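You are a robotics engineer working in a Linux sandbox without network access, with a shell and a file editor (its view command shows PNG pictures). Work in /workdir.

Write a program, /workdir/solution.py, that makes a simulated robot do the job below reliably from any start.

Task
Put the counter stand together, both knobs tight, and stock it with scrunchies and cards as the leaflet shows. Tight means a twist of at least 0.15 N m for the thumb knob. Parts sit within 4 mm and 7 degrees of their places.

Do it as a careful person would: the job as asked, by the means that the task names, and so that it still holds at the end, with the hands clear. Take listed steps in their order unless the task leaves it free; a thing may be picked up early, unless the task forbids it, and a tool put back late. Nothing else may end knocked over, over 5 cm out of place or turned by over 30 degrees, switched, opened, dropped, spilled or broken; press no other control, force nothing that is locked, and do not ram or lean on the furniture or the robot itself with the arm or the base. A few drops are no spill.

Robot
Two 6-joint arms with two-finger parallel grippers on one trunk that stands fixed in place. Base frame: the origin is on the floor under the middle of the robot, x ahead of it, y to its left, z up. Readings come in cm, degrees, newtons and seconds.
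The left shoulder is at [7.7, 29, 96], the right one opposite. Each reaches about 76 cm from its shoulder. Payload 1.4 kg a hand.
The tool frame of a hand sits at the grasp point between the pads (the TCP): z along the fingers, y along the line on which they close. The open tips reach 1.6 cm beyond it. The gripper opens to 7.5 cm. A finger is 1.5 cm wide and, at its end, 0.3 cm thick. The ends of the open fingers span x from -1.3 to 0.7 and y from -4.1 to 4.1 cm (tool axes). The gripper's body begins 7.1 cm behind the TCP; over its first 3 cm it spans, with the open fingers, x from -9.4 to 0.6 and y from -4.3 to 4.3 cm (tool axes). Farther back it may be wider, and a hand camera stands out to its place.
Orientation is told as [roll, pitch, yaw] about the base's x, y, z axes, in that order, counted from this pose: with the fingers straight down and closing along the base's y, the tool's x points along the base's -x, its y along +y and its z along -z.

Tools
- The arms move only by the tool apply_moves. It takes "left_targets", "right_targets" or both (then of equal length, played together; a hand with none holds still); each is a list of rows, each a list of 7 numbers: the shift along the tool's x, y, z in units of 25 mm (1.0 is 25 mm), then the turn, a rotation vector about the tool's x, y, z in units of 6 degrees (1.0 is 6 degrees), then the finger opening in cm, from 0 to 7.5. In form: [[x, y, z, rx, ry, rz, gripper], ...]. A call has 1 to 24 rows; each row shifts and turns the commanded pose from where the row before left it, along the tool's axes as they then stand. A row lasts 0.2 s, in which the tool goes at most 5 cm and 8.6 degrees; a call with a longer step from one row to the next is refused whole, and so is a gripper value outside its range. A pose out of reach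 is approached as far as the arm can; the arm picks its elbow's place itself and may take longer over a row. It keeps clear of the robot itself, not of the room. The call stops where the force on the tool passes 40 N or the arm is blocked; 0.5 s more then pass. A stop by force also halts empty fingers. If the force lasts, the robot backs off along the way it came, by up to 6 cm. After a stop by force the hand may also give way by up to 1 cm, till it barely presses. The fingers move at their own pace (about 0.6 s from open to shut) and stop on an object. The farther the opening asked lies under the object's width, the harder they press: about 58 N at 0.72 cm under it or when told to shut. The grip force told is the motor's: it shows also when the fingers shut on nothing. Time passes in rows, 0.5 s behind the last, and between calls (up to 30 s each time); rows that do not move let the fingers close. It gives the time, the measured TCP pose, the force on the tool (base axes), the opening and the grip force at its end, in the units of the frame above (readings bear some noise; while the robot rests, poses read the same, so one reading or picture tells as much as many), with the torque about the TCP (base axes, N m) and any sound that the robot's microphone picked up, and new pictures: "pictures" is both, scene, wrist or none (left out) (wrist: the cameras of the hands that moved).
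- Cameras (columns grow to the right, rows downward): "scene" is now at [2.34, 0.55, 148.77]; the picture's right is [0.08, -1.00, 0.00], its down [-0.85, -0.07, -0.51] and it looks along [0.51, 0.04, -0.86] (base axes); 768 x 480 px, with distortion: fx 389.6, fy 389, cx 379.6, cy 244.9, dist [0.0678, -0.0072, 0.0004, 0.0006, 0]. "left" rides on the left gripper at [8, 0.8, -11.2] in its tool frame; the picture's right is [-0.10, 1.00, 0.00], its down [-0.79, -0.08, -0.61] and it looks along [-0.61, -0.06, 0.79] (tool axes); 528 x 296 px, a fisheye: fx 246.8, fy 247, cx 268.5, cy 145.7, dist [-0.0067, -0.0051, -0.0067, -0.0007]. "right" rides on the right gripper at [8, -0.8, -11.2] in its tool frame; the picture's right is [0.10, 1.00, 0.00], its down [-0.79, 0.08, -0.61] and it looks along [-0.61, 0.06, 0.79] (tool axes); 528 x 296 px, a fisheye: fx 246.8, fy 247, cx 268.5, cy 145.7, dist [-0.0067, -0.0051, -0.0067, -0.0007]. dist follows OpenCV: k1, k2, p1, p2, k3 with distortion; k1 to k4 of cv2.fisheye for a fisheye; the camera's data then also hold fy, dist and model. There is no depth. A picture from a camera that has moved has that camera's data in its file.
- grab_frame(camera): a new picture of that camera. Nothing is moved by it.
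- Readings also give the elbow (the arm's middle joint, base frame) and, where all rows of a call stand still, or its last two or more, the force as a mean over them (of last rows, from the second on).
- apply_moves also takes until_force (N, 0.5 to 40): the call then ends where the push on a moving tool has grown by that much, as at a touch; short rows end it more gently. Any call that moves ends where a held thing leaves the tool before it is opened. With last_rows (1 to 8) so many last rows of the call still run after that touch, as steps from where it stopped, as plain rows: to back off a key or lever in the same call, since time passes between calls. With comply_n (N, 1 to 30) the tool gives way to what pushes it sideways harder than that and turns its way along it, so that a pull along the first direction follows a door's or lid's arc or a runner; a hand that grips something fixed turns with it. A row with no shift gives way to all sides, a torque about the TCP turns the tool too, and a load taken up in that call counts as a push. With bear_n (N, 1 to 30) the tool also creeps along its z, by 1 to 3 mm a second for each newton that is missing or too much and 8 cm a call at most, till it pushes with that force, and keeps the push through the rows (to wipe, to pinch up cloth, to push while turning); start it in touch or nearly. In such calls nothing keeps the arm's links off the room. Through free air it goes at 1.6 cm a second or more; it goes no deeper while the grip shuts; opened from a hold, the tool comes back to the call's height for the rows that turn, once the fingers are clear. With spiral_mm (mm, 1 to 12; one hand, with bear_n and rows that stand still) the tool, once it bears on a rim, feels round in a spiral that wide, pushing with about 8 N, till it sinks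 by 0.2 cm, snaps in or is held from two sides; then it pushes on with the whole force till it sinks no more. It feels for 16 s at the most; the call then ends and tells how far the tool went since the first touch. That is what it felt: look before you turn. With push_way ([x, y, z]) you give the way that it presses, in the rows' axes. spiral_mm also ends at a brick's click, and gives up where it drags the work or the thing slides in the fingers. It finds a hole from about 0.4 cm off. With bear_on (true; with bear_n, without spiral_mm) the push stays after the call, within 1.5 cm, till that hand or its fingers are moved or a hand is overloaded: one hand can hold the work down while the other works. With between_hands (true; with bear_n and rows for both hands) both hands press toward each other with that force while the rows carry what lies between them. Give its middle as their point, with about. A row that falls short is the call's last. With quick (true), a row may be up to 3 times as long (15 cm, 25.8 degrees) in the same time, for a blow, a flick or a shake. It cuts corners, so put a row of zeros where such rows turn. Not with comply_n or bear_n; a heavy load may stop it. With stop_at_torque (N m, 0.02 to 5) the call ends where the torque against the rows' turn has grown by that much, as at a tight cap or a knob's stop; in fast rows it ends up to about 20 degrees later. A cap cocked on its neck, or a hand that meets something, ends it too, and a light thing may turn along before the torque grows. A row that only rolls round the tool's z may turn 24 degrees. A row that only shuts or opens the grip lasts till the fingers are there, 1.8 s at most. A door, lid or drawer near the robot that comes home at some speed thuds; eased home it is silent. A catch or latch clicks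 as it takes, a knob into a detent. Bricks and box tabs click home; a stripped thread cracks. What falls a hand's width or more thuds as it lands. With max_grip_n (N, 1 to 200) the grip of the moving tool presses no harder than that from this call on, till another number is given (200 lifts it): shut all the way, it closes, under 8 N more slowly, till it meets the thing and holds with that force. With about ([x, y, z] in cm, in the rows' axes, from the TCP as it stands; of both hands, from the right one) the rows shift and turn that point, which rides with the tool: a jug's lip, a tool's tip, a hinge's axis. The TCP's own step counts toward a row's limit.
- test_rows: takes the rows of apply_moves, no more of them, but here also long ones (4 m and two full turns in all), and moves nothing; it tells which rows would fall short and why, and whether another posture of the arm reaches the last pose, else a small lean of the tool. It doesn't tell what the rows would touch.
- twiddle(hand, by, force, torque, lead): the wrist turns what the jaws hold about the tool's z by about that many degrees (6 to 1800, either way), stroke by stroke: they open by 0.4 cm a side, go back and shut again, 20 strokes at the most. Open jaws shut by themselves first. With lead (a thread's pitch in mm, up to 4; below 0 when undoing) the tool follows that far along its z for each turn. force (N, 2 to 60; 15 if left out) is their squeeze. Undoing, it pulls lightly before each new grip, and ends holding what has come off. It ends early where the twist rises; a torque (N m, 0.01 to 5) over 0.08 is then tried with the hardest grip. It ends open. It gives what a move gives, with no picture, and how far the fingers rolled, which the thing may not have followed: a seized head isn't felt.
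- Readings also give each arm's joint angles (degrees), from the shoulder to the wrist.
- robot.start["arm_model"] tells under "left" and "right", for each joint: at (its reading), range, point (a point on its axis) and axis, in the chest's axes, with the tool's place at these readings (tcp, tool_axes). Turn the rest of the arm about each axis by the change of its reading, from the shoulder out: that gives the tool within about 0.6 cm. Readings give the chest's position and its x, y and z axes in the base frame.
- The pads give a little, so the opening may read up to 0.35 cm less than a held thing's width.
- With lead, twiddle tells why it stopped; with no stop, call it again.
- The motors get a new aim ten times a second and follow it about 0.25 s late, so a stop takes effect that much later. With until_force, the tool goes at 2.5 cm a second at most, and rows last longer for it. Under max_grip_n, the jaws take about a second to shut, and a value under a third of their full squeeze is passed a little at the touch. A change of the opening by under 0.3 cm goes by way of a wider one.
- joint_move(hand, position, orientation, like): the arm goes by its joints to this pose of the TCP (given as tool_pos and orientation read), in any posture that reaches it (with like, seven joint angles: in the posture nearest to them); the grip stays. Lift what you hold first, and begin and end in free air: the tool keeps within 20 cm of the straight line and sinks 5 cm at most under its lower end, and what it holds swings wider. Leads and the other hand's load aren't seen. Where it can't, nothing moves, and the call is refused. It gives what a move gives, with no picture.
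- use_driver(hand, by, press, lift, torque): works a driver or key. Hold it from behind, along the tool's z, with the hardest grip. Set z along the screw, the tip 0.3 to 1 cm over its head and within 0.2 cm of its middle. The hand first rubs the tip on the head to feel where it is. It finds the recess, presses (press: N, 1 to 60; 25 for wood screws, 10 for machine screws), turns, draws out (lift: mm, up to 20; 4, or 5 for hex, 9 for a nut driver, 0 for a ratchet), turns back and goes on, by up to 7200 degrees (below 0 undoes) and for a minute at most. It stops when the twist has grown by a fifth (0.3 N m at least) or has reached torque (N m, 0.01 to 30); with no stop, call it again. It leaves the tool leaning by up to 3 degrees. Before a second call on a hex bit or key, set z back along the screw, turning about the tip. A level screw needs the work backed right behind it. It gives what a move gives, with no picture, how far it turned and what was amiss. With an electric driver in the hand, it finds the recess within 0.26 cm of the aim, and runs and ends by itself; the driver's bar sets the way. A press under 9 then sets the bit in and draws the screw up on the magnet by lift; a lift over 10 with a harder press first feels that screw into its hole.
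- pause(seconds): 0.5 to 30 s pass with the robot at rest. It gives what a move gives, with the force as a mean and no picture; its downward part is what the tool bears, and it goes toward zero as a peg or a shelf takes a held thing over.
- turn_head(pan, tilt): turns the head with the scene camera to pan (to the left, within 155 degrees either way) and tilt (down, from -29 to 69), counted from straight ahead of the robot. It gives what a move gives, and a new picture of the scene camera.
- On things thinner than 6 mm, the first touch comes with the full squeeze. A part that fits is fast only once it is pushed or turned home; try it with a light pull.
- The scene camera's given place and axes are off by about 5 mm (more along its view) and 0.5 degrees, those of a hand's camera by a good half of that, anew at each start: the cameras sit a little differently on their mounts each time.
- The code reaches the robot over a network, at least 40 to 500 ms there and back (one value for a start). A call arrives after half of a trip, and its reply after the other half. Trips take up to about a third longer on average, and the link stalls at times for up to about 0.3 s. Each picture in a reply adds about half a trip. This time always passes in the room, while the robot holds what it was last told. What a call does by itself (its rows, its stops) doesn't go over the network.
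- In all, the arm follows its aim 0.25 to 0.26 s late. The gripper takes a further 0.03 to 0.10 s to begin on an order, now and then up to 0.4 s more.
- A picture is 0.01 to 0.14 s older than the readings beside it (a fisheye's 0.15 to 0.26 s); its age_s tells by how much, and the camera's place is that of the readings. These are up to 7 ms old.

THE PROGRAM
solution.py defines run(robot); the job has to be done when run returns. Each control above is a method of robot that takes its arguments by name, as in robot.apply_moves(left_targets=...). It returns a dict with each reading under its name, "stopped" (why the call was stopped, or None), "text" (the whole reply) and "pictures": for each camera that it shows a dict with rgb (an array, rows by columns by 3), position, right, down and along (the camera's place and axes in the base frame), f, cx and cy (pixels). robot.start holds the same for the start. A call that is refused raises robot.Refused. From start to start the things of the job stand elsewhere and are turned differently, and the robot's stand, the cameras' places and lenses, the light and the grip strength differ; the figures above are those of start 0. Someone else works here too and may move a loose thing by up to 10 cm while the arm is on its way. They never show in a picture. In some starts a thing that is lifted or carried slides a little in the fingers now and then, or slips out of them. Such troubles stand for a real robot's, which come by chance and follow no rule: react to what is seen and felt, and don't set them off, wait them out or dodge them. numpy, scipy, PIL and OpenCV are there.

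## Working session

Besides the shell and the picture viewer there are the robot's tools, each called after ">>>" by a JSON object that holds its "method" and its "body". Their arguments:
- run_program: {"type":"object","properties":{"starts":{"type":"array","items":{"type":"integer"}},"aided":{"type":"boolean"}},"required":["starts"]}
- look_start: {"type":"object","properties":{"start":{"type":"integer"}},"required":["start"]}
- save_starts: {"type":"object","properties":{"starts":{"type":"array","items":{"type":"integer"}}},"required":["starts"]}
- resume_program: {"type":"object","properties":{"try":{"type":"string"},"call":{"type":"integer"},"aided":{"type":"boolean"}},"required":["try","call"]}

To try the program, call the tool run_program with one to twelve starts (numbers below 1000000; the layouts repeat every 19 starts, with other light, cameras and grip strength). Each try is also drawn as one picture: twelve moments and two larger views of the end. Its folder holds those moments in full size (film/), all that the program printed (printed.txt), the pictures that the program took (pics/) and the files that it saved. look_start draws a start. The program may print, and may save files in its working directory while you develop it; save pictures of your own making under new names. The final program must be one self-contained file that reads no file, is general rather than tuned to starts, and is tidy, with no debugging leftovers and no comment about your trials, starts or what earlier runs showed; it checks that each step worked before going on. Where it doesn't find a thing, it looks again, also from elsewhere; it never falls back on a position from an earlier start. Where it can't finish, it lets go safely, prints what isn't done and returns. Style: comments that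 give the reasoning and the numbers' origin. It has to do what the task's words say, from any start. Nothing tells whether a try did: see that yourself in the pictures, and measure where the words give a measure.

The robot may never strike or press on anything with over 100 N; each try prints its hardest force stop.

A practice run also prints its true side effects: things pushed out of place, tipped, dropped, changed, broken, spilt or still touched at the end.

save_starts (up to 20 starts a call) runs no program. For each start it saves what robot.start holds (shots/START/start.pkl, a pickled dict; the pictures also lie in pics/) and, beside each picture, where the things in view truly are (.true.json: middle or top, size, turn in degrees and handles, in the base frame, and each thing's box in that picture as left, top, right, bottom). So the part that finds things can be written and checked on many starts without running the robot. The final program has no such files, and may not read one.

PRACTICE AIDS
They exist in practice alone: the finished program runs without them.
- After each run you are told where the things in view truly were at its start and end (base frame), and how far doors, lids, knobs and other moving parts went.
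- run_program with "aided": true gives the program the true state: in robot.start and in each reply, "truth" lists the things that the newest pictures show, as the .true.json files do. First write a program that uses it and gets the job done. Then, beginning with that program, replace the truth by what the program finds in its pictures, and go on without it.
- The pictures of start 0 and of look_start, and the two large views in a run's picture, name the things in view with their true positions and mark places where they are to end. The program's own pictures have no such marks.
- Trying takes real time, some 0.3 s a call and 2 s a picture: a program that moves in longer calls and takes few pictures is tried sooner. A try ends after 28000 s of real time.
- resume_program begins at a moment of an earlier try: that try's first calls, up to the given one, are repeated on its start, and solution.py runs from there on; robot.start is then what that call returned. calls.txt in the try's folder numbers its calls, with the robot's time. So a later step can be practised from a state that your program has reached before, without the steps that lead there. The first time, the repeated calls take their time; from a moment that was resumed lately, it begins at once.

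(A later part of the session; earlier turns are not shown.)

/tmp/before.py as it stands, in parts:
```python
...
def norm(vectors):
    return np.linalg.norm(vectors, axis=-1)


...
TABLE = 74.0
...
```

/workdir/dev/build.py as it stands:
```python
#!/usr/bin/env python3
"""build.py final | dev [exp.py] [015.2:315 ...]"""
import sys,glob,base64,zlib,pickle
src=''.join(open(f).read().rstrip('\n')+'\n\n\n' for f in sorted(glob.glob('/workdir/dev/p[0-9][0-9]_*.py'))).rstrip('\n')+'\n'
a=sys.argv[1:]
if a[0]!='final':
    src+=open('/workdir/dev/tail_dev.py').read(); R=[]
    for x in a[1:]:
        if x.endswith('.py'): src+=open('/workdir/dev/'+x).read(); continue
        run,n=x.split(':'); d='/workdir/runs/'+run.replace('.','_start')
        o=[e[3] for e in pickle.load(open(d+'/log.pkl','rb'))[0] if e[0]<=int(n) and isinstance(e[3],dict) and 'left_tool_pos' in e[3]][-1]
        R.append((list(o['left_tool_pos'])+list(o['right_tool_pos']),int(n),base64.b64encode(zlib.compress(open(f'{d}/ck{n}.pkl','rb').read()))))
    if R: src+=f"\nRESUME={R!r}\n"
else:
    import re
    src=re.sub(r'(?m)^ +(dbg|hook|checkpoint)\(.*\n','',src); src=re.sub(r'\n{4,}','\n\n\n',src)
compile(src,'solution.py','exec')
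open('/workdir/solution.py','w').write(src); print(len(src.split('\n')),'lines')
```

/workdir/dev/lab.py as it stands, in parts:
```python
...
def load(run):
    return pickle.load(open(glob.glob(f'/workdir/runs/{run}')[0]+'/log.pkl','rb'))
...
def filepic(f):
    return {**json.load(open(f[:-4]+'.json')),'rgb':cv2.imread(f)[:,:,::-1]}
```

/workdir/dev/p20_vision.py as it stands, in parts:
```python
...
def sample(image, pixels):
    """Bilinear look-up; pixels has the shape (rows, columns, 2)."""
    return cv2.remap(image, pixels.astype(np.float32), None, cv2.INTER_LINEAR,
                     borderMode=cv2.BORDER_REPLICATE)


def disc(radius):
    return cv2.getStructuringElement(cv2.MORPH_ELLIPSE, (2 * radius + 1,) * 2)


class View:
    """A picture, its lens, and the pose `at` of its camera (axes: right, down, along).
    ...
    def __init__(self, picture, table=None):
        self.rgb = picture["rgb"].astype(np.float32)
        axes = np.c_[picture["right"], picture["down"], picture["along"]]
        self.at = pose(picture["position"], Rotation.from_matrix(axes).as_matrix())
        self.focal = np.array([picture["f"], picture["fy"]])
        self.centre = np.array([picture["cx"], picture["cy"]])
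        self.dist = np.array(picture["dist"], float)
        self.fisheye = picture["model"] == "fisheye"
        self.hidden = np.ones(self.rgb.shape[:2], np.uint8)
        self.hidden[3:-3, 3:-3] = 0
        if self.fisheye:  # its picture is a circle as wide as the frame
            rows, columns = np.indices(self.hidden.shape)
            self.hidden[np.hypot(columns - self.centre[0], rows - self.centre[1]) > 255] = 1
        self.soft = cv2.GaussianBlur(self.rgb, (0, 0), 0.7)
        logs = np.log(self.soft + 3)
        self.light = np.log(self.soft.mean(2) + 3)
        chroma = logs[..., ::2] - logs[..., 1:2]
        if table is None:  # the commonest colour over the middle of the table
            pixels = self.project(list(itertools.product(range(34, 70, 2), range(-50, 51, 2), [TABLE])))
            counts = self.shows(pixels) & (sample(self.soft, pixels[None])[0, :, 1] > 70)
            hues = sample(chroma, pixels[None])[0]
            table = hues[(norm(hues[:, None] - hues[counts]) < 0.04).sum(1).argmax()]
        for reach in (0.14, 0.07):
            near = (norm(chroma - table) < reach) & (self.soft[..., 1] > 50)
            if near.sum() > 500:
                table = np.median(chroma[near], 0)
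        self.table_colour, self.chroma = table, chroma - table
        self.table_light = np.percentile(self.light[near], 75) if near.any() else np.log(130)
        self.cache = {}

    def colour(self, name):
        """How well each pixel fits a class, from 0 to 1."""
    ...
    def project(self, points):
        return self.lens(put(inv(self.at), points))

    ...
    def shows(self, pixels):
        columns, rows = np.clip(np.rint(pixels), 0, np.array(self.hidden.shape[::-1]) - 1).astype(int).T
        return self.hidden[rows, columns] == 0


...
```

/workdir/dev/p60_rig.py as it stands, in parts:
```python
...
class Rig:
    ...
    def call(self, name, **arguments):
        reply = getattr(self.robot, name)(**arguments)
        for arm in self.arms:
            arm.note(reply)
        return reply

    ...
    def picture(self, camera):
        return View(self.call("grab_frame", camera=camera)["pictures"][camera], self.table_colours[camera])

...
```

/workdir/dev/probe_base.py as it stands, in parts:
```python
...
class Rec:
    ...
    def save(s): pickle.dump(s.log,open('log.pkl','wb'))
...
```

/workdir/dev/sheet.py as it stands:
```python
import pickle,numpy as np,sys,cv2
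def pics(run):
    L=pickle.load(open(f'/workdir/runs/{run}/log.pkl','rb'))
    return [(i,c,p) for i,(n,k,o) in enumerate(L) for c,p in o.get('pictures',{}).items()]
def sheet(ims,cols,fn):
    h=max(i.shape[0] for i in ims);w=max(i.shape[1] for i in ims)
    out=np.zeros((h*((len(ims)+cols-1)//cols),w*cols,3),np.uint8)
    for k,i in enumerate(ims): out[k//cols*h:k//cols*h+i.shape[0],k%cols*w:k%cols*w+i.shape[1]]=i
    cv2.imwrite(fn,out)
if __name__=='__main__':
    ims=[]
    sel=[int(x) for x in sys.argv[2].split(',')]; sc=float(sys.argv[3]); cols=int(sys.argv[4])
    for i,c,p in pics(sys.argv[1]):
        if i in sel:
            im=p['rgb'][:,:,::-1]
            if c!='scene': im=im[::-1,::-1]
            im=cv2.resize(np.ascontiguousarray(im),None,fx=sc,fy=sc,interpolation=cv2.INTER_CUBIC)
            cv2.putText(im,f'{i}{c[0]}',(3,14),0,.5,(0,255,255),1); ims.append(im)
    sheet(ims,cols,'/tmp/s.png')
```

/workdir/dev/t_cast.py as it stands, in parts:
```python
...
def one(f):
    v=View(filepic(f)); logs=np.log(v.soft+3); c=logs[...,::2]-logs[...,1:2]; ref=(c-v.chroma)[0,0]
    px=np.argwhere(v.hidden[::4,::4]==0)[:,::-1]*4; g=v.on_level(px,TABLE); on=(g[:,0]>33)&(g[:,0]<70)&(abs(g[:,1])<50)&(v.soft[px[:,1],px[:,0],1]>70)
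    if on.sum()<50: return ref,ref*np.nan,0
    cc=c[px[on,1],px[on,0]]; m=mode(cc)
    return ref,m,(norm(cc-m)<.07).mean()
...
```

```bash
cd /workdir/dev; cat p60_rig.py; grep -n "def begin" -A45 p80_job.py; ls /workdir/shots | sort -n | tr '\n' ' '
```

```text
# ---------------------------------------------------------------- looking round

class Rig:
    """The robot, the things, and what is known of them."""

    def __init__(self, robot):
        self.robot, self.belief, self.arms = robot, Filter(), []
        self.left, self.right = self.arms = [Arm(self, side) for side in ("left", "right")]
        self.head = Node(self.belief, None, np.eye(4), spread(0, 0))
        kit = [("plinth", "wood"), ("rack", "wood"), ("header", "pink")] + [("card", colour) for colour in HOOKS]
        kit += [("rail", "white")] + [("upright", "white")] * 2
        kit += [("scrunchie", colour) for stack in STACKS.values() for colour in stack]
        kit += [("knob", "pink")] * 2 + [("post", "wood")] * 2
        self.things = [Thing(self.belief, *entry) for entry in kit]
        self.plinth, self.rack = self.things[:2]
        self.table, self.room = None, DECK
        self.table_colours = {camera: View(picture).table_colour for camera, picture in robot.start["pictures"].items()}

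    def call(self, name, **arguments):
        reply = getattr(self.robot, name)(**arguments)
        for arm in self.arms:
            arm.note(reply)
        return reply

    def move(self, rows, **options):
        """Plays rows for one arm or both. Returns the last reply."""
        count = max(map(len, rows.values()))
        rows = {arm: some + [[0] * 6 + some[-1][6:]] * (count - len(some)) for arm, some in rows.items()}
        for first in range(0, count, 24):
            reply = self.call("apply_moves", **{arm.side + "_targets": rows[arm][first:first + 24] for arm in rows},
                              **options)
            if reply["stopped"] or "out of reach" in reply["text"]:
                for arm in rows:
                    arm.lose_aim()
                break
        for arm in rows:
            if arm.load and (arm.width < 0.5 * arm.hold.width - 0.2 or "left the tool" in reply["text"]):
                raise self.lose(arm.load, "slipped out")
        return reply

    def picture(self, camera):
        return View(self.call("grab_frame", camera=camera)["pictures"][camera], self.table_colours[camera])

    def all(self, kind, state=None):
        return [thing for thing in self.things if thing.kind == kind and state in (None, thing.state)]

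    def lose(self, thing, why):
        """Marks a thing as lost. Returns the trouble to raise."""
        thing.fallen, thing.state = thing.fallen or thing.state != "loose" or thing.kind == "post", "lost"
        thing.attach(None, thing.at, spread(0, 0))
        for arm in self.arms:
            arm.load = None if arm.load is thing else arm.load
        return Trouble(f"the {thing} {why}")

    def other(self, arm):
        return self.right if arm is self.left else self.left

    def nearest(self, thing):
        return min(self.arms, key=lambda arm: norm(thing.centre - arm.linkage.base[:3, 3]))

    def solids(self, but=()):
        """Everything in the room except the arms."""
        return sum((thing.shape.bulk(thing.at) for thing in self.things if thing.state != "lost" and thing not in but),
                   self.room)

    def obstacles(self, arm, but=()):
        return self.solids([arm.load, *but]) + self.other(arm).body()

    def cover(self, thing):
        return self.solids([thing]) + self.left.body() + self.right.body()

    def view(self, arm=None):
        """A new picture from a hand's camera, or from the head's."""
        view = self.picture(arm.side if arm else "scene")
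        if arm:  # the camera's told place is a newer reading of the tool
            arm.read(view.at @ inv(arm.bracket), arm.linkage.read, 0.01)
        view.camera = arm.camera if arm else self.head
        view.at = view.camera.at
        return view

    def observe(self, view, thing, jolt=None):
        """Fits a thing where it should be or, failing that, where a push or a slip would put it."""
        if jolt is None:
            jolt = thing.jolt(0.4, 2) if thing.state == "home" else thing.jolt(0.8, 6)
        others = self.solids([thing])
        strays = [at for at in thing.strays(view.camera) if others.gap(put(at, thing.skin)).min() > -0.5]
        return self.belief.observe(view, thing, thing.shape, self.cover(thing), thing.rough, jolt, strays)

    def register(self, view, but=()):
        """Pins the camera down on the large things in the picture."""
        for thing in self.things:
            large = thing.kind in ("plinth", "rack", "rail", "upright")
            if large and thing.state in ("loose", "home") and thing not in but:
                self.observe(view, thing)

    def turn_head(self, pan, tilt):
        view = View(self.call("turn_head", pan=pan, tilt=tilt)["pictures"]["scene"], self.table_colours["scene"])
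        self.head.attach(None, view.at, spread((0.5, 0.5, 0.7), 0.5))
        view.camera = self.head
        return view

    def park(self, arm):
        """Out to the side, where the arm hides nothing on the table."""
        target = shift(27, 46 * arm.sign, 102) @ tool_axes(-20 * arm.sign, 24)
        if norm(arm.at[:3, 3] - target[:3, 3]) > 3:
            arm.travel(target, right_of_way=False)

    def locate(self, view, thing):
        """Searches a whole picture for a lost thing."""
        cover = self.cover(thing)
        if thing.kind in ("card", "header") and self.rack.state != "lost":
            for slot in CARD_SLOTS if thing.kind == "card" else [HEADER_SLOT]:
                top = [(0, y, 2 * thing.middle[2] - down) for y in (-1.6, -1, 1, 1.6) for down in (0.5, 1.5, 2.5)]
                hue = np.median(sample(view.chroma, view.project(put(self.rack.at @ slot, top))[None])[0], 0)
                if thing.kind == "header" or thing.colour == min(HOOKS, key=lambda colour: off_colour(hue, colour)):
                    thing.attach(self.rack, slot, spread((0.1, 0.1, 0.03), (0.3, 2, 0.5)))
                    if self.observe(view, thing).match > (0.5 if thing.fallen else 0.2):
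                        thing.state = "loose"
                        return
        thing.attach(None, thing.at, spread(0, 0))
        if thing.kind in ("card", "header") and not thing.fallen:
            return
        fit = Plan(view, cover, self.table).find(thing)
        for base in (self.plinth, self.rack) if thing.fallen else ():  # it may have landed on them
            x, y, top = base.shape.corners().max(0) + (3, 3, 0)
            over_it = box(None, (-x, x), (-y, y), (-9, 9)).placed(base.at)
            fit = fit or Plan(view, cover, over_it, TABLE + top).find(thing)
        if fit:
            thing.attach(None, fit.at, thing.sliding(fit.at, 1.0, 2))
            if self.observe(view, thing).good:
                thing.state = "loose"

    def survey(self, view):
        """Checks in a picture that each thing is still there, and seeks those that are not."""
        for thing in self.things:
            if thing.state == "loose" or thing.state == "home" and view.camera is self.head:
                fit = self.observe(view, thing)
                gone = fit.due > 5 and not fit.good
                if gone and thing.kind == "scrunchie" and thing.parent:
                    # In a stack it hardly shows, so it is gone only if it is seen elsewhere.
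                    gone = Plan(view, self.cover(None), self.table).find(thing)
                if gone:
                    thing.fallen, thing.state = thing.fallen or thing.state == "home", "lost"
        for thing in self.things:
            if thing.state == "lost":
                self.locate(view, thing)

    def study(self, thing):
        """Looks from three sides how a thing lies. One view does not tell whether it leans on something."""
        arm, views = self.nearest(thing), [self.view()]
        thing.loosen(thing.sliding(thing.at, 1, 3, 1, 0.1 if thing.kind == "knob" else 8))
        there = self.observe(views[0], thing).good
        while len(views) < 3 and self.watch(arm, [thing.centre], views[-1]):
            views.append(self.view(arm))
            self.register(views[-1], [thing])
            there |= self.observe(views[-1], thing).good
        if not there:
            thing.fallen = True
            raise self.lose(thing, "does not lie as expected")
        if thing.kind == "knob" and len(views) == 3:  # nearly a ball in outline, so all its ways to lie are tried
            cover, centre = self.solids([thing]), thing.centre
            guesses = [pose(centre) @ turn(EZ, yaw) @ pose(axes=lying[:3, :3]) @ pose(-thing.middle)
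                       for lying in thing.rests for yaw in (range(0, 360, 20) if lying[0, 2] > 0.1 else [0])]
            scores = [np.mean([Fit(view, thing.shape, at, thing.sliding(at, 0.2, 4, 0.2), cover).match
                               for view in views[-2:]]) + 0.05 * at[2, 2] for at in guesses]
            at = guesses[np.argmax(scores)]
            dbg('scores', (np.array(scores) * 100).round().astype(int))
            thing.attach(None, at, thing.sliding(at, 0.3, 5, 0.2))
        dbg('fallen', thing, thing.centre, thing.at[:3, 2], tr(thing.kind))

    def calibrate(self, arm):
        """Looks at the fingers and the plinth from postures that differ in every joint."""
        for yaw, tilt, roll, aside, opening in ((0, 15, 0, 8, 7.5), (-20, 40, -45, 6, 4), (-80, 10, 0, 2, 7.5),
                                                (-50, 35, 40, 6, 7.5)):
            for nearer in range(0, 30, 4):
                target = (pose(self.plinth.centre + (-8 - nearer, aside * arm.sign, 0))
                          @ tool_axes(yaw * arm.sign, tilt, roll * arm.sign) @ shift(9, 0, -18))
                joints = arm.joints_for(target[None])
                if arm.leeway(joints)[0] > 5 and arm.clearance(joints, self.obstacles(arm), WIDE)[0] > 3:
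                    arm.travel(target, opening)
                    view = self.view(arm)
                    self.belief.observe(view, arm.tool, arm.fingers(), Shape())
                    # At first the camera may be 40 px off; only all things together cannot be mistaken.
                    everything = sum((thing.shape.placed(inv(self.plinth.at) @ thing.at)
                                      for thing in self.things if thing.state == "loose"), Shape())
                    self.belief.observe(view, self.plinth, everything, arm.body(), 0.15)
                    self.register(view)
                    break

    def watch(self, arm, points, camera):
        """Has a hand look at some points, from near by and across another camera's view. Returns it, if it can."""
        middle = np.mean(points, 0)
        sight = unit((-0.4, 0, 0.92))  # in tool axes: just past the fingertips
        tools = np.array([pose(middle) @ tool_axes(yaw, tilt) @ pose(-arm.camera.local[:3, 3] - away * sight)
                          for yaw in range(-120, 121, 15) for tilt in (0, 15, 30, 42, 54)
                          for away in (20, 24, 29, 35, 43)] + [arm.at])
        joints = arm.joints_for(tools)
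        eyes = (tools @ arm.camera.local)[:, :3, 3]
        across = norm(np.cross(unit(eyes - middle), unit(camera.at[:3, 3] - middle)))
        cost = norm(eyes - middle) / (across + 0.3)
        cost[-1] *= 0.75  # staying put is preferred
        obstacles = self.obstacles(arm)
        for i in np.argsort(cost):
            rays = unit(put(inv(tools[i] @ arm.camera.local), points))
            if arm.leeway(joints[i]) < 3 or rays[:, 2].min() < 0.75 or abs(rays[:, 1] + 0.25).max() > 0.22:
                continue
            if (arm.clearance(joints[i:i + 1], obstacles, WIDE)[0] > 2.5
                    and arm.apart(joints[i:i + 1])[0] > 7
                    and obstacles.entry(eyes[i], np.array(points)).min() > 0.93):
                if i < len(tools) - 1:
                    arm.travel(tools[i], WIDE, right_of_way=False)
                return [arm]
        return []
61:    def begin(self):
62-        """Clears the view, finds the parts, and calibrates the arms on them."""
63-        for arm in self.arms:
64-            self.park(arm)
65-        for pan, tilt in ((0, 55), (10, 50), (-10, 60)):
66-            view = self.turn_head(pan, tilt)
67-            self.table, wall = find_table(view)
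68-            self.room = DECK + wall + find_leaflet(view, self.table)
69-            self.survey(view)
70-            if self.plinth.state != "lost":
71-                break
72-        else:
73-            raise Trouble("the plinth is not in sight")
74-        for arm in self.arms:
75-            self.calibrate(arm)
76-            self.park(arm)
77-        self.calibrated = True
78-
79-    def bring(self, place, back, short=np.eye(4)):
80-        """Fetches a part for a place. Returns the arm, the part, and its seat in the base's axes."""
81-        things = [thing for thing in self.things if place.takes(thing) and thing.state in ("loose", "held")]
82-        if not things:
83-            raise Trouble(f"no part found for the {place.name}")
84-        arm, spin = self.fetch(things, place.at @ short, back)
85-        for each in self.places:
86-            each.thing = None if each.thing is arm.load else each.thing
87-        place.thing, place.seat, place.finished, arm.way_out = arm.load, place.local @ spin, False, back
88-        return arm, arm.load, place.seat
89-
90-    def plug(self, place):
91-        """Puts a post or an upright into its socket, which has only tenths of a millimetre to spare.
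92-
93-        The peg comes down leaning, so that its low edge dips into the socket from some
94-        millimetres off. It slides till that edge meets the wall, and is stood up from there.
95-        """
96-        arm, peg, seat = self.bring(place, (SOCKET_DEPTH + 1.5) * EZ)
97-        mouth, radius = seat @ shift(z=SOCKET_DEPTH), 0.8 if peg.round else 1.13
98-        lean, aside = 16 if peg.round else 14, np.zeros(2)
99-
100-        def leaning(way, lean, inset, up, sway=0.0):
101-            return (self.plinth.at @ mouth @ shift(*aside) @ turn(EZ, way) @ shift(radius - inset, 0, up)
102-                    @ turn(EY, lean) @ turn(EX, sway) @ shift(-radius) @ turn(EZ, -way) @ inv(peg.local))
103-
104-        def ease(way):
105-            joints = arm.joints_for(np.array([leaning(way, lean, inset, up) for inset in (0, 0.5) for up in (-0.5, 2)]))
106-            leeway = arm.leeway(joints).min()
0 1 2 3 4 5 6 7 8 9 10 11 12 13 14 15 16 17 18 100 101 102 103 104 105 106 107 108 109 110 111 112 113 114 115 116 117 118 119 129 200 201 202 203 204 205 206 207 208 209 210 211 212 213 214 215 216 217 218 219 220 221 222 223 224 225 226 227 228 229 230 231 232 233 234 235 236 237 238 239 240 241 242 243 244 245 246 247 248 249 250 251 252 253 254 255 256 257 258 259 260 261 262 263 264 265 266 267 268 269 270 271 272 273 274 275 276 277 278 279 280 281 282 283 284 285 286 287 288 289 290 291 292 293 294 295 296 297 298 
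```

```bash
cd /workdir/dev; cat > t_ext.py <<'E'
from t_cast import *
R=[]
dirs={int(d.split('start')[-1]):d for d in sorted(glob.glob('/workdir/runs/0[345]*')) if glob.glob(d+'/pics/000_left.png')}
dirs.update({int(d.split('/')[-1]):d for d in glob.glob('/workdir/shots/*')})
for s,d in sorted(dirs.items()):
    for k,cam in enumerate(('scene','left','right')):
        f=f'{d}/pics/000_{cam}.png'
        ref,m,share=one(f)
        v=View(filepic(f)); t=cv2.erode((v.colour('table')>.7).astype(np.uint8),disc(3))>0
        g=v.rgb.mean(2); hp=g-cv2.GaussianBlur(g,(0,0),1.5)
        grain=1.48*np.median(abs(hp[t]))/np.median(g[t]) if t.any() else np.nan
        gx=np.hypot(*np.gradient(cv2.GaussianBlur(g,(0,0),.5))); g2=np.hypot(*np.gradient(cv2.GaussianBlur(g,(0,0),2)))
        e=(g2>np.percentile(g2,99))&(v.hidden==0)
        sharp=np.percentile(gx[e]/g2[e],80)
        px=v.project(list(itertools.product(range(34,70,2),range(-50,51,2),[TABLE]))); n=(v.shows(px)&(sample(v.soft,px[None])[0,:,1]>70)).sum()
        R.append((s,k,*ref,*m,share,np.exp(v.table_light),grain*100,sharp,n))
R=np.array(R); np.save('/workdir/dev/cache/ext.npy',R); print(len(R))
for k in range(3): print(k,np.nanpercentile(R[R[:,1]==k][:,4:],[0,2,10,50,90,98,100],axis=0).T)
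print(R[~(norm(R[:,2:4]-R[:,4:6])<.015)])
E
time OMP_NUM_THREADS=1 timeout 550 python3 t_ext.py
```

```text
687
0 [[ -0.29  -0.24  -0.21  -0.17  -0.12  -0.09   0.01]
 [ -0.3   -0.23  -0.21  -0.16  -0.1   -0.08  -0.03]
 [  0.32   0.47   0.52   0.62   0.7    0.73   0.76]
 [ 88.02  99.47 107.23 124.57 147.68 165.99 172.02]
 [  0.57   0.6    0.63   0.72   0.81   0.85   1.01]
 [  2.28   2.3    2.35   2.57   2.79   2.85   2.87]
 [610.   667.92 720.4  813.   896.   910.44 916.  ]]
1 [[ -0.34  -0.25  -0.22  -0.17  -0.12  -0.09  -0.01]
 [ -0.25  -0.24  -0.21  -0.16  -0.11  -0.07  -0.04]
 [  0.56   0.6    0.63   0.68   0.74   0.77   0.81]
 [ 72.55  96.84 108.1  129.07 157.12 173.61 213.85]
 [  0.52   0.54   0.58   0.67   0.75   0.8    1.  ]
 [  1.8    1.85   1.95   2.29   2.56   2.66   2.77]
 [461.   648.48 694.8  744.   787.2  821.88 882.  ]]
2 [[ -0.28  -0.24  -0.21  -0.17  -0.12  -0.1   -0.06]
 [ -0.25  -0.23  -0.21  -0.16  -0.11  -0.08  -0.06]
 [  0.45   0.47   0.57   0.64   0.78   0.83   0.85]
 [ 76.66  97.36 108.25 130.29 158.68 178.08 189.67]
 [  0.5    0.53   0.56   0.64   0.74   0.8    1.01]
 [  1.79   1.86   1.97   2.29   2.67   2.79   2.89]
 [567.   680.   700.6  732.   772.   791.   817.  ]]
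[[  0.     0.    -0.2   -0.18  -0.18  -0.17   0.58 134.15   0.67   2.56 767.  ]
 [  1.     0.    -0.15  -0.16  -0.13  -0.14   0.69 148.51   0.68   2.82 827.  ]
 [  6.     0.    -0.13  -0.2   -0.11  -0.19   0.62 138.68   0.65   2.54 805.  ]
 [ 13.     0.    -0.19  -0.21  -0.17  -0.2    0.62 127.52   0.65   2.37 819.  ]
 [ 15.     0.    -0.22  -0.1   -0.2   -0.09   0.73 138.8    0.6    2.43 896.  ]
 [ 19.     0.    -0.17  -0.21  -0.15  -0.2    0.59 137.14   0.6    2.31 809.  ]
 [ 25.     0.    -0.14  -0.23  -0.12  -0.22   0.63 166.5    0.74   2.77 872.  ]
 [ 26.     0.    -0.13  -0.17  -0.12  -0.16   0.62 165.1    0.63   2.7  828.  ]
 [ 30.     0.    -0.19  -0.16  -0.16  -0.14   0.6  148.35   0.68   2.56 815.  ]
 [ 31.     0.    -0.18  -0.14  -0.16  -0.13   0.52 151.67   0.67   2.71 694.  ]
 [ 35.     0.    -0.14  -0.16  -0.13  -0.15   0.76 129.82   0.66   2.47 884.  ]
 [ 43.     0.    -0.14  -0.23  -0.12  -0.22   0.63 113.36   0.76   2.39 818.  ]
 [ 48.     0.    -0.12  -0.2   -0.11  -0.19   0.55 133.17   0.69   2.83 805.  ]
 [ 51.     0.    -0.17  -0.14  -0.15  -0.13   0.62 131.38   0.65   2.36 839.  ]
 [ 68.     0.    -0.23  -0.15  -0.21  -0.13   0.61 141.12   0.63   2.33 795.  ]
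 [ 73.     0.    -0.19  -0.13  -0.18  -0.12   0.71 165.59   0.67   2.64 914.  ]
 [ 76.     0.    -0.12  -0.19  -0.11  -0.19   0.56 137.76   0.75   2.74 708.  ]
 [ 85.     0.    -0.18  -0.19  -0.17  -0.18   0.64 118.84   0.8    2.79 780.  ]
 [ 87.     0.    -0.11  -0.17  -0.09  -0.16   0.58 170.15   0.6    2.34 847.  ]
 [ 88.     0.    -0.17  -0.19  -0.16  -0.18   0.52 137.92   0.65   2.49 770.  ]
 [ 89.     0.    -0.16  -0.21  -0.15  -0.19   0.63 131.6    0.72   2.79 823.  ]
 [ 95.     0.    -0.14  -0.24  -0.12  -0.23   0.56 142.52   0.64   2.45 812.  ]
 [102.     0.    -0.18  -0.18  -0.17  -0.17   0.62 144.89   0.67   2.32 849.  ]
 [104.     0.    -0.15  -0.19  -0.14  -0.18   0.65 148.75   0.63   2.73 849.  ]
 [106.     0.    -0.12  -0.18  -0.11  -0.17   0.57 152.18   0.67   2.82 812.  ]
 [111.     0.    -0.19  -0.15  -0.18  -0.14   0.71 144.     0.62   2.41 909.  ]
 [114.     0.    -0.15  -0.22  -0.13  -0.21   0.55 144.23   0.63   2.63 809.  ]
 [115.     0.    -0.21  -0.14  -0.19  -0.13   0.66 133.42   0.63   2.4  860.  ]
 [117.     0.    -0.2   -0.08  -0.18  -0.08   0.6  133.65   0.68   2.61 796.  ]
 [121.     0.    -0.16  -0.15  -0.14  -0.14   0.65 144.61   0.64   2.53 827.  ]
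 [123.     0.    -0.14  -0.18  -0.12  -0.17   0.67 123.11   0.67   2.31 786.  ]
 [202.     0.    -0.18  -0.15  -0.16  -0.14   0.54 157.12   0.64   2.7  779.  ]
 [204.     0.    -0.17  -0.15  -0.15  -0.14   0.62 146.47   0.67   2.8  816.  ]
 [206.     0.    -0.14  -0.15  -0.13  -0.13   0.73 126.45   0.7    2.51 886.  ]
 [210.     0.    -0.17  -0.2   -0.16  -0.19   0.72 130.71   0.71   2.68 898.  ]
 [220.     0.    -0.19  -0.12  -0.17  -0.11   0.59 154.35   0.65   2.56 822.  ]
 [221.     0.    -0.23  -0.12  -0.22  -0.11   0.69 127.98   0.7    2.57 875.  ]
 [227.     0.    -0.19  -0.16  -0.17  -0.15   0.59 147.51   0.6    2.35 854.  ]
 [235.     0.    -0.21  -0.15  -0.19  -0.14   0.64 133.73   0.66   2.54 777.  ]
 [237.     0.    -0.18  -0.1   -0.16  -0.09   0.67 155.16   0.61   2.55 825.  ]
 [251.     0.    -0.19  -0.19   0.01  -0.04   0.32 115.44   0.76   2.39 699.  ]
 [254.     0.    -0.16  -0.17  -0.14  -0.16   0.62 133.14   0.66   2.39 801.  ]
 [256.     0.    -0.2   -0.14  -0.19  -0.13   0.66 142.61   0.63   2.43 844.  ]
 [265.     0.    -0.15  -0.13  -0.14  -0.12   0.53 144.61   0.74   2.75 733.  ]
 [275.     0.    -0.2   -0.15  -0.18  -0.14   0.66 134.12   0.61   2.34 902.  ]
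 [276.     0.    -0.18  -0.15  -0.17  -0.14   0.5  135.81   0.67   2.32 779.  ]
 [276.     1.    -0.19  -0.14  -0.18  -0.13   0.66 144.22   0.59   2.1  792.  ]
 [278.     0.    -0.23  -0.07  -0.21  -0.06   0.53 154.31   0.68   2.74 757.  ]
 [279.     0.    -0.16  -0.16  -0.15  -0.15   0.61 156.82   0.62   2.7  819.  ]
 [280.     0.    -0.2   -0.15  -0.18  -0.14   0.6  143.48   0.67   2.74 819.  ]
 [281.     0.    -0.14  -0.22  -0.13  -0.2    0.72 146.42   0.63   2.63 910.  ]
 [294.     0.    -0.14  -0.16  -0.12  -0.14   0.65 139.44   0.7    2.64 806.  ]
 [298.     0.    -0.03  -0.3   -0.02  -0.3    0.63 128.82   0.76   2.75 799.  ]]
real	1m11.069s
user	1m8.188s
sys	0m2.694s
```

```bash
cd /workdir/dev; cat > t_marg.py <<'E'
from lab import *
R=[]
dirs={int(d.split('start')[-1]):d for d in sorted(glob.glob('/workdir/runs/0[345]*')) if glob.glob(d+'/pics/000_left.png')}
dirs.update({int(d.split('/')[-1]):d for d in glob.glob('/workdir/shots/*')})
for s,d in sorted(dirs.items()):
    for k,cam in enumerate(('scene','left','right')):
        v=View(filepic(f'{d}/pics/000_{cam}.png'))
        px=v.project(list(itertools.product(range(34,70,2),range(-50,51,2),[TABLE]))); c=(v.shows(px)&(sample(v.soft,px[None])[0,:,1]>70))
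        h=sample(v.chroma,px[None])[0]; n=(norm(h[:,None]-h[c])<.04).sum(1); b=h[n.argmax()]
        R.append((s,k,n.max(),n[norm(h-b)>.13].max()))
R=np.array(R)
for k in range(3):
    A=R[R[:,1]==k]; print(A[np.argsort(-A[:,3]/A[:,2])[:6]].tolist())
E
OMP_NUM_THREADS=1 timeout 550 python3 t_marg.py
python3 - <<'E'
import numpy as np
np.set_printoptions(precision=2,suppress=True,linewidth=200)
R=np.load('/workdir/dev/cache/ext.npy')
F=np.c_[R[:,2:4],np.log(R[:,7]),R[:,8],R[:,9]]
Z=np.zeros_like(F)
for k in range(3):
    m=R[:,1]==k; Z[m]=(F[m]-np.median(F[m],0))/F[m].std(0)
sc=np.c_[np.hypot(Z[:,0],Z[:,1]),abs(Z[:,2]),Z[:,3],-Z[:,4]]
for j,n in enumerate(('cast','light','grain','blur')):
    print(n); print(np.c_[R[:,:4],R[:,7:10],sc[:,j]][np.argsort(-sc[:,j])[:9]])
E
```

```text
[[289, 0, 239, 208], [243, 0, 291, 252], [251, 0, 258, 215], [12, 0, 279, 215], [240, 0, 314, 224], [232, 0, 292, 205]]
[[286, 1, 313, 154], [229, 1, 317, 154], [210, 1, 335, 129], [71, 1, 271, 83], [295, 1, 282, 84], [221, 1, 287, 84]]
[[23, 2, 349, 113], [4, 2, 340, 110], [80, 2, 348, 107], [270, 2, 344, 103], [213, 2, 342, 102], [67, 2, 340, 98]]
cast
[[298.     0.    -0.03  -0.3  128.82   0.76   2.75   5.21]
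 [255.     1.    -0.35  -0.07 119.64   0.68   2.14   5.04]
 [129.     0.    -0.3   -0.04 137.95   0.68   2.58   4.69]
 [282.     1.    -0.01  -0.24  72.55   1.     2.09   4.58]
 [272.     0.    -0.06  -0.27 136.7    0.7    2.44   4.05]
 [268.     2.    -0.28  -0.08 137.9    0.58   2.37   3.63]
 [129.     2.    -0.26  -0.07 138.3    0.61   2.21   3.6 ]
 [243.     1.    -0.25  -0.04 120.61   0.66   2.15   3.54]
 [ 84.     1.    -0.26  -0.06 149.45   0.64   2.44   3.36]]
light
[[282.     1.    -0.01  -0.24  72.55   1.     2.09   3.87]
 [201.     2.    -0.18  -0.22  76.66   1.01   2.26   3.48]
 [ 89.     1.    -0.1   -0.22 213.85   0.54   2.27   3.39]
 [289.     0.    -0.14  -0.2   88.02   1.01   2.86   2.75]
 [ 18.     0.    -0.18  -0.11 172.02   0.6    2.82   2.56]
 [130.     0.    -0.13  -0.19 171.37   0.58   2.62   2.53]
 [292.     1.    -0.19  -0.17  89.19   0.81   1.87   2.48]
 [ 87.     0.    -0.11  -0.17 170.15   0.6    2.34   2.47]
 [114.     2.    -0.14  -0.21 189.67   0.54   2.3    2.47]]
grain
[[201.     2.    -0.18  -0.22  76.66   1.01   2.26   5.09]
 [282.     1.    -0.01  -0.24  72.55   1.     2.09   4.84]
 [289.     0.    -0.14  -0.2   88.02   1.01   2.86   4.33]
 [ 60.     2.    -0.15  -0.2   90.36   0.88   2.39   3.25]
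 [ 16.     2.    -0.15  -0.19  95.23   0.85   2.82   2.87]
 [243.     2.    -0.21  -0.1   97.92   0.83   2.55   2.59]
 [236.     0.    -0.14  -0.21 100.84   0.89   2.59   2.55]
 [ 60.     0.    -0.19  -0.19  99.32   0.88   2.74   2.52]
 [ 17.     1.    -0.21  -0.17  96.68   0.83   2.54   2.4 ]]
blur
[[113.     1.    -0.2   -0.13 120.31   0.69   1.8    2.23]
 [ 97.     1.    -0.16  -0.22 111.85   0.67   1.8    2.22]
 [ 63.     1.    -0.19  -0.16 135.3    0.62   1.82   2.12]
 [203.     1.    -0.19  -0.16 144.72   0.6    1.83   2.09]
 [281.     2.    -0.1   -0.22 155.17   0.54   1.79   2.06]
 [276.     2.    -0.18  -0.15 142.28   0.58   1.79   2.06]
 [284.     1.    -0.17  -0.2  117.19   0.65   1.84   2.06]
 [ 61.     1.    -0.12  -0.24 121.94   0.65   1.85   1.98]
 [204.     1.    -0.12  -0.16 155.47   0.53   1.85   1.98]]
```

```bash
cd /workdir/dev; ./E <<'E'
sub('''        self.table_colours = {camera: View(picture).table_colour for camera, picture in robot.start["pictures"].items()}
''','''        # At the start the hands look down on the table; the head sees it well only once they are parked.
        self.table_colours = {arm.side: View(robot.start["pictures"][arm.side]).table_colour for arm in self.arms}
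''')
sub('''    def picture(self, camera):
        return View(self.call("grab_frame", camera=camera)["pictures"][camera], self.table_colours[camera])
''','''    def picture(self, camera, reply=None):
        reply = reply or self.call("grab_frame", camera=camera)
        view = View(reply["pictures"][camera], self.table_colours.get(camera))
        self.table_colours.setdefault(camera, view.table_colour)
        return view
''')
sub('''        view = View(self.call("turn_head", pan=pan, tilt=tilt)["pictures"]["scene"], self.table_colours["scene"])
''','''        view = self.picture("scene", self.call("turn_head", pan=pan, tilt=tilt))
''')
E
grep -n "picture(" p*.py tail_dev.py; cat > t_marg2.py <<'E'
from lab import *
R=[]
dirs={int(d.split('start')[-1]):d for d in sorted(glob.glob('/workdir/runs/0[345]*')) if glob.glob(d+'/pics/000_left.png')}
for s,d in sorted(dirs.items()):
    fs=sorted(glob.glob(f'{d}/pics/*_scene.png'),key=lambda f:int(f.split('/')[-1].split('_')[0]))
    if len(fs)<2: continue
    v=View(filepic(fs[1]))
    px=v.project(list(itertools.product(range(34,70,2),range(-50,51,2),[TABLE]))); c=(v.shows(px)&(sample(v.soft,px[None])[0,:,1]>70))
    h=sample(v.chroma,px[None])[0]; n=(norm(h[:,None]-h[c])<.04).sum(1); b=h[n.argmax()]
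    R.append((s,n.max(),n[norm(h-b)>.13].max()))
A=np.array(R); print(len(A),A[np.argsort(-A[:,2]/A[:,1])[:6]].tolist())
E
OMP_NUM_THREADS=1 timeout 500 python3 t_marg2.py
python3 - <<'E'
import cv2,numpy as np
ims=[]
for s,c in ((298,'scene'),(289,'scene'),(272,'scene'),(255,'left'),(282,'left'),(201,'right'),(268,'right'),(243,'left'),(292,'left')):
    ims.append(cv2.resize(cv2.imread(f'/workdir/shots/{s}/pics/000_{c}.png'),(480,290)))
cv2.imwrite('/tmp/s.png',np.vstack([np.hstack(ims[i:i+3]) for i in (0,3,6)]))
E
```

```text
p60_rig.py:42:    def picture(self, camera, reply=None):
p60_rig.py:78:        view = self.picture(arm.side if arm else "scene")
p60_rig.py:101:        view = self.picture("scene", self.call("turn_head", pan=pan, tilt=tilt))
95 [[125, 485, 116], [84, 492, 116], [80, 513, 116], [41, 523, 118], [2, 505, 113], [30, 476, 101]]
```

View /tmp/s.png

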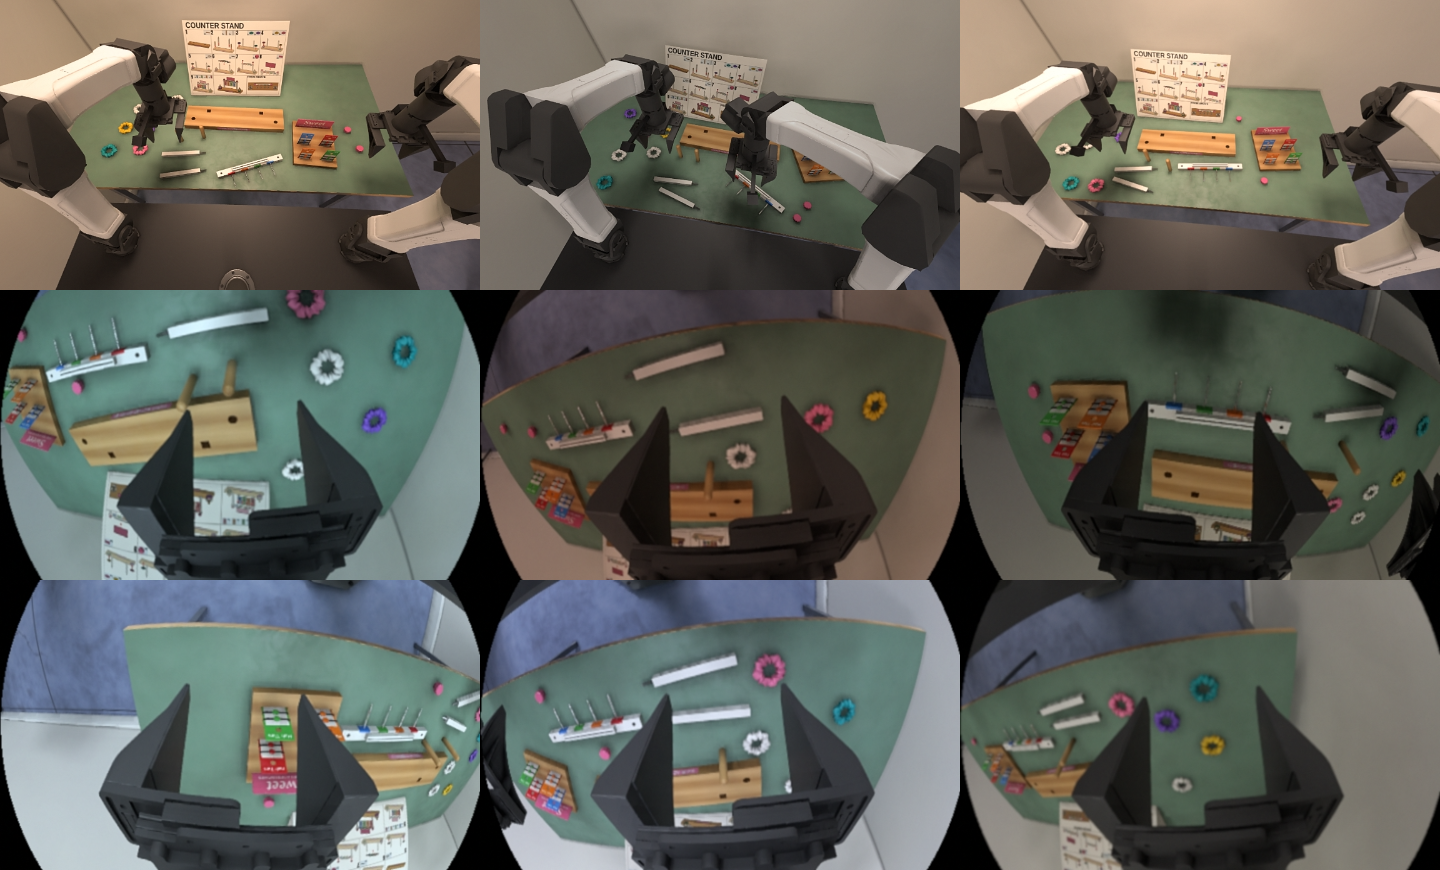

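```bash
cd /workdir/dev; ./E <<'E'
sub('''        if table is None:  # the commonest colour over the middle of the table
            pixels = self.project(list(itertools.product(range(34, 70, 2), range(-50, 51, 2), [TABLE])))
            counts = self.shows(pixels) & (sample(self.soft, pixels[None])[0, :, 1] > 70)
            hues = sample(chroma, pixels[None])[0]
            table = hues[(norm(hues[:, None] - hues[counts]) < 0.04).sum(1).argmax()]
''','''        if table is None:  # the commonest colour over the middle of the table, the dark gripper apart
            pixels = self.project(list(itertools.product(range(34, 70, 2), range(-50, 51, 2), [TABLE])))
            hues, light = (sample(image, pixels[None])[0, self.shows(pixels)] for image in (chroma, self.light))
            hues = hues[light > np.percentile(light, 70) - 0.4]
            table = hues[(norm(hues[:, None] - hues) < 0.04).sum(1).argmax()]
''')
sub('''(self.soft[..., 1] > 50)''','''(self.soft[..., 1] > 45)''')
E
cat > t_marg.py <<'E'
from lab import *
R=[]; X=np.load('cache/ext.npy'); X={(int(r[0]),int(r[1])):r for r in X}
dirs={int(d.split('start')[-1]):d for d in sorted(glob.glob('/workdir/runs/0[345]*')) if glob.glob(d+'/pics/000_left.png')}
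dirs.update({int(d.split('/')[-1]):d for d in glob.glob('/workdir/shots/*')})
for s,d in sorted(dirs.items()):
    for k,cam in ((1,'left'),(2,'right')):
        v=View(filepic(f'{d}/pics/000_{cam}.png'))
        px=v.project(list(itertools.product(range(34,70,2),range(-50,51,2),[TABLE]))); px=px[v.shows(px)]
        h=sample(v.chroma,px[None])[0]; l=sample(v.light,px[None])[0]; h=h[l>np.percentile(l,70)-.4]; n=(norm(h[:,None]-h)<.04).sum(1); b=h[n.argmax()]
        R.append((s,k,n.max(),n[norm(h-b)>.13].max(),int(1000*norm(v.table_colour-X[s,k][2:4]))))
R=np.array(R); print(R[:,4].max())
for k in (1,2):
    A=R[R[:,1]==k]; print(A[np.argsort(-A[:,3]/A[:,2])[:6]].tolist())
E
OMP_NUM_THREADS=1 timeout 550 python3 t_marg.py; ./build.py dev; awk 'length>120' p*.py
```

```text
0
[[286, 1, 313, 152, 0], [229, 1, 313, 151, 0], [210, 1, 331, 129, 0], [71, 1, 271, 83, 0], [221, 1, 285, 84, 0], [275, 1, 291, 85, 0]]
[[4, 2, 340, 110, 0], [23, 2, 349, 111, 0], [80, 2, 345, 107, 0], [270, 2, 338, 103, 0], [213, 2, 342, 99, 0], [67, 2, 340, 98, 0]]
2560 lines
            dbg('knob', (inv(fit.at @ place.local) @ knob.at)[:3, 3], 'pulled', (inv(place.at) @ knob.at)[2, 3], fit.match)
    def __init__(s,robot): s.r=robot; s.log=[('start',{},robot.start)]; s.last=robot.start; s.Refused=robot.Refused; s.start=robot.start
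```

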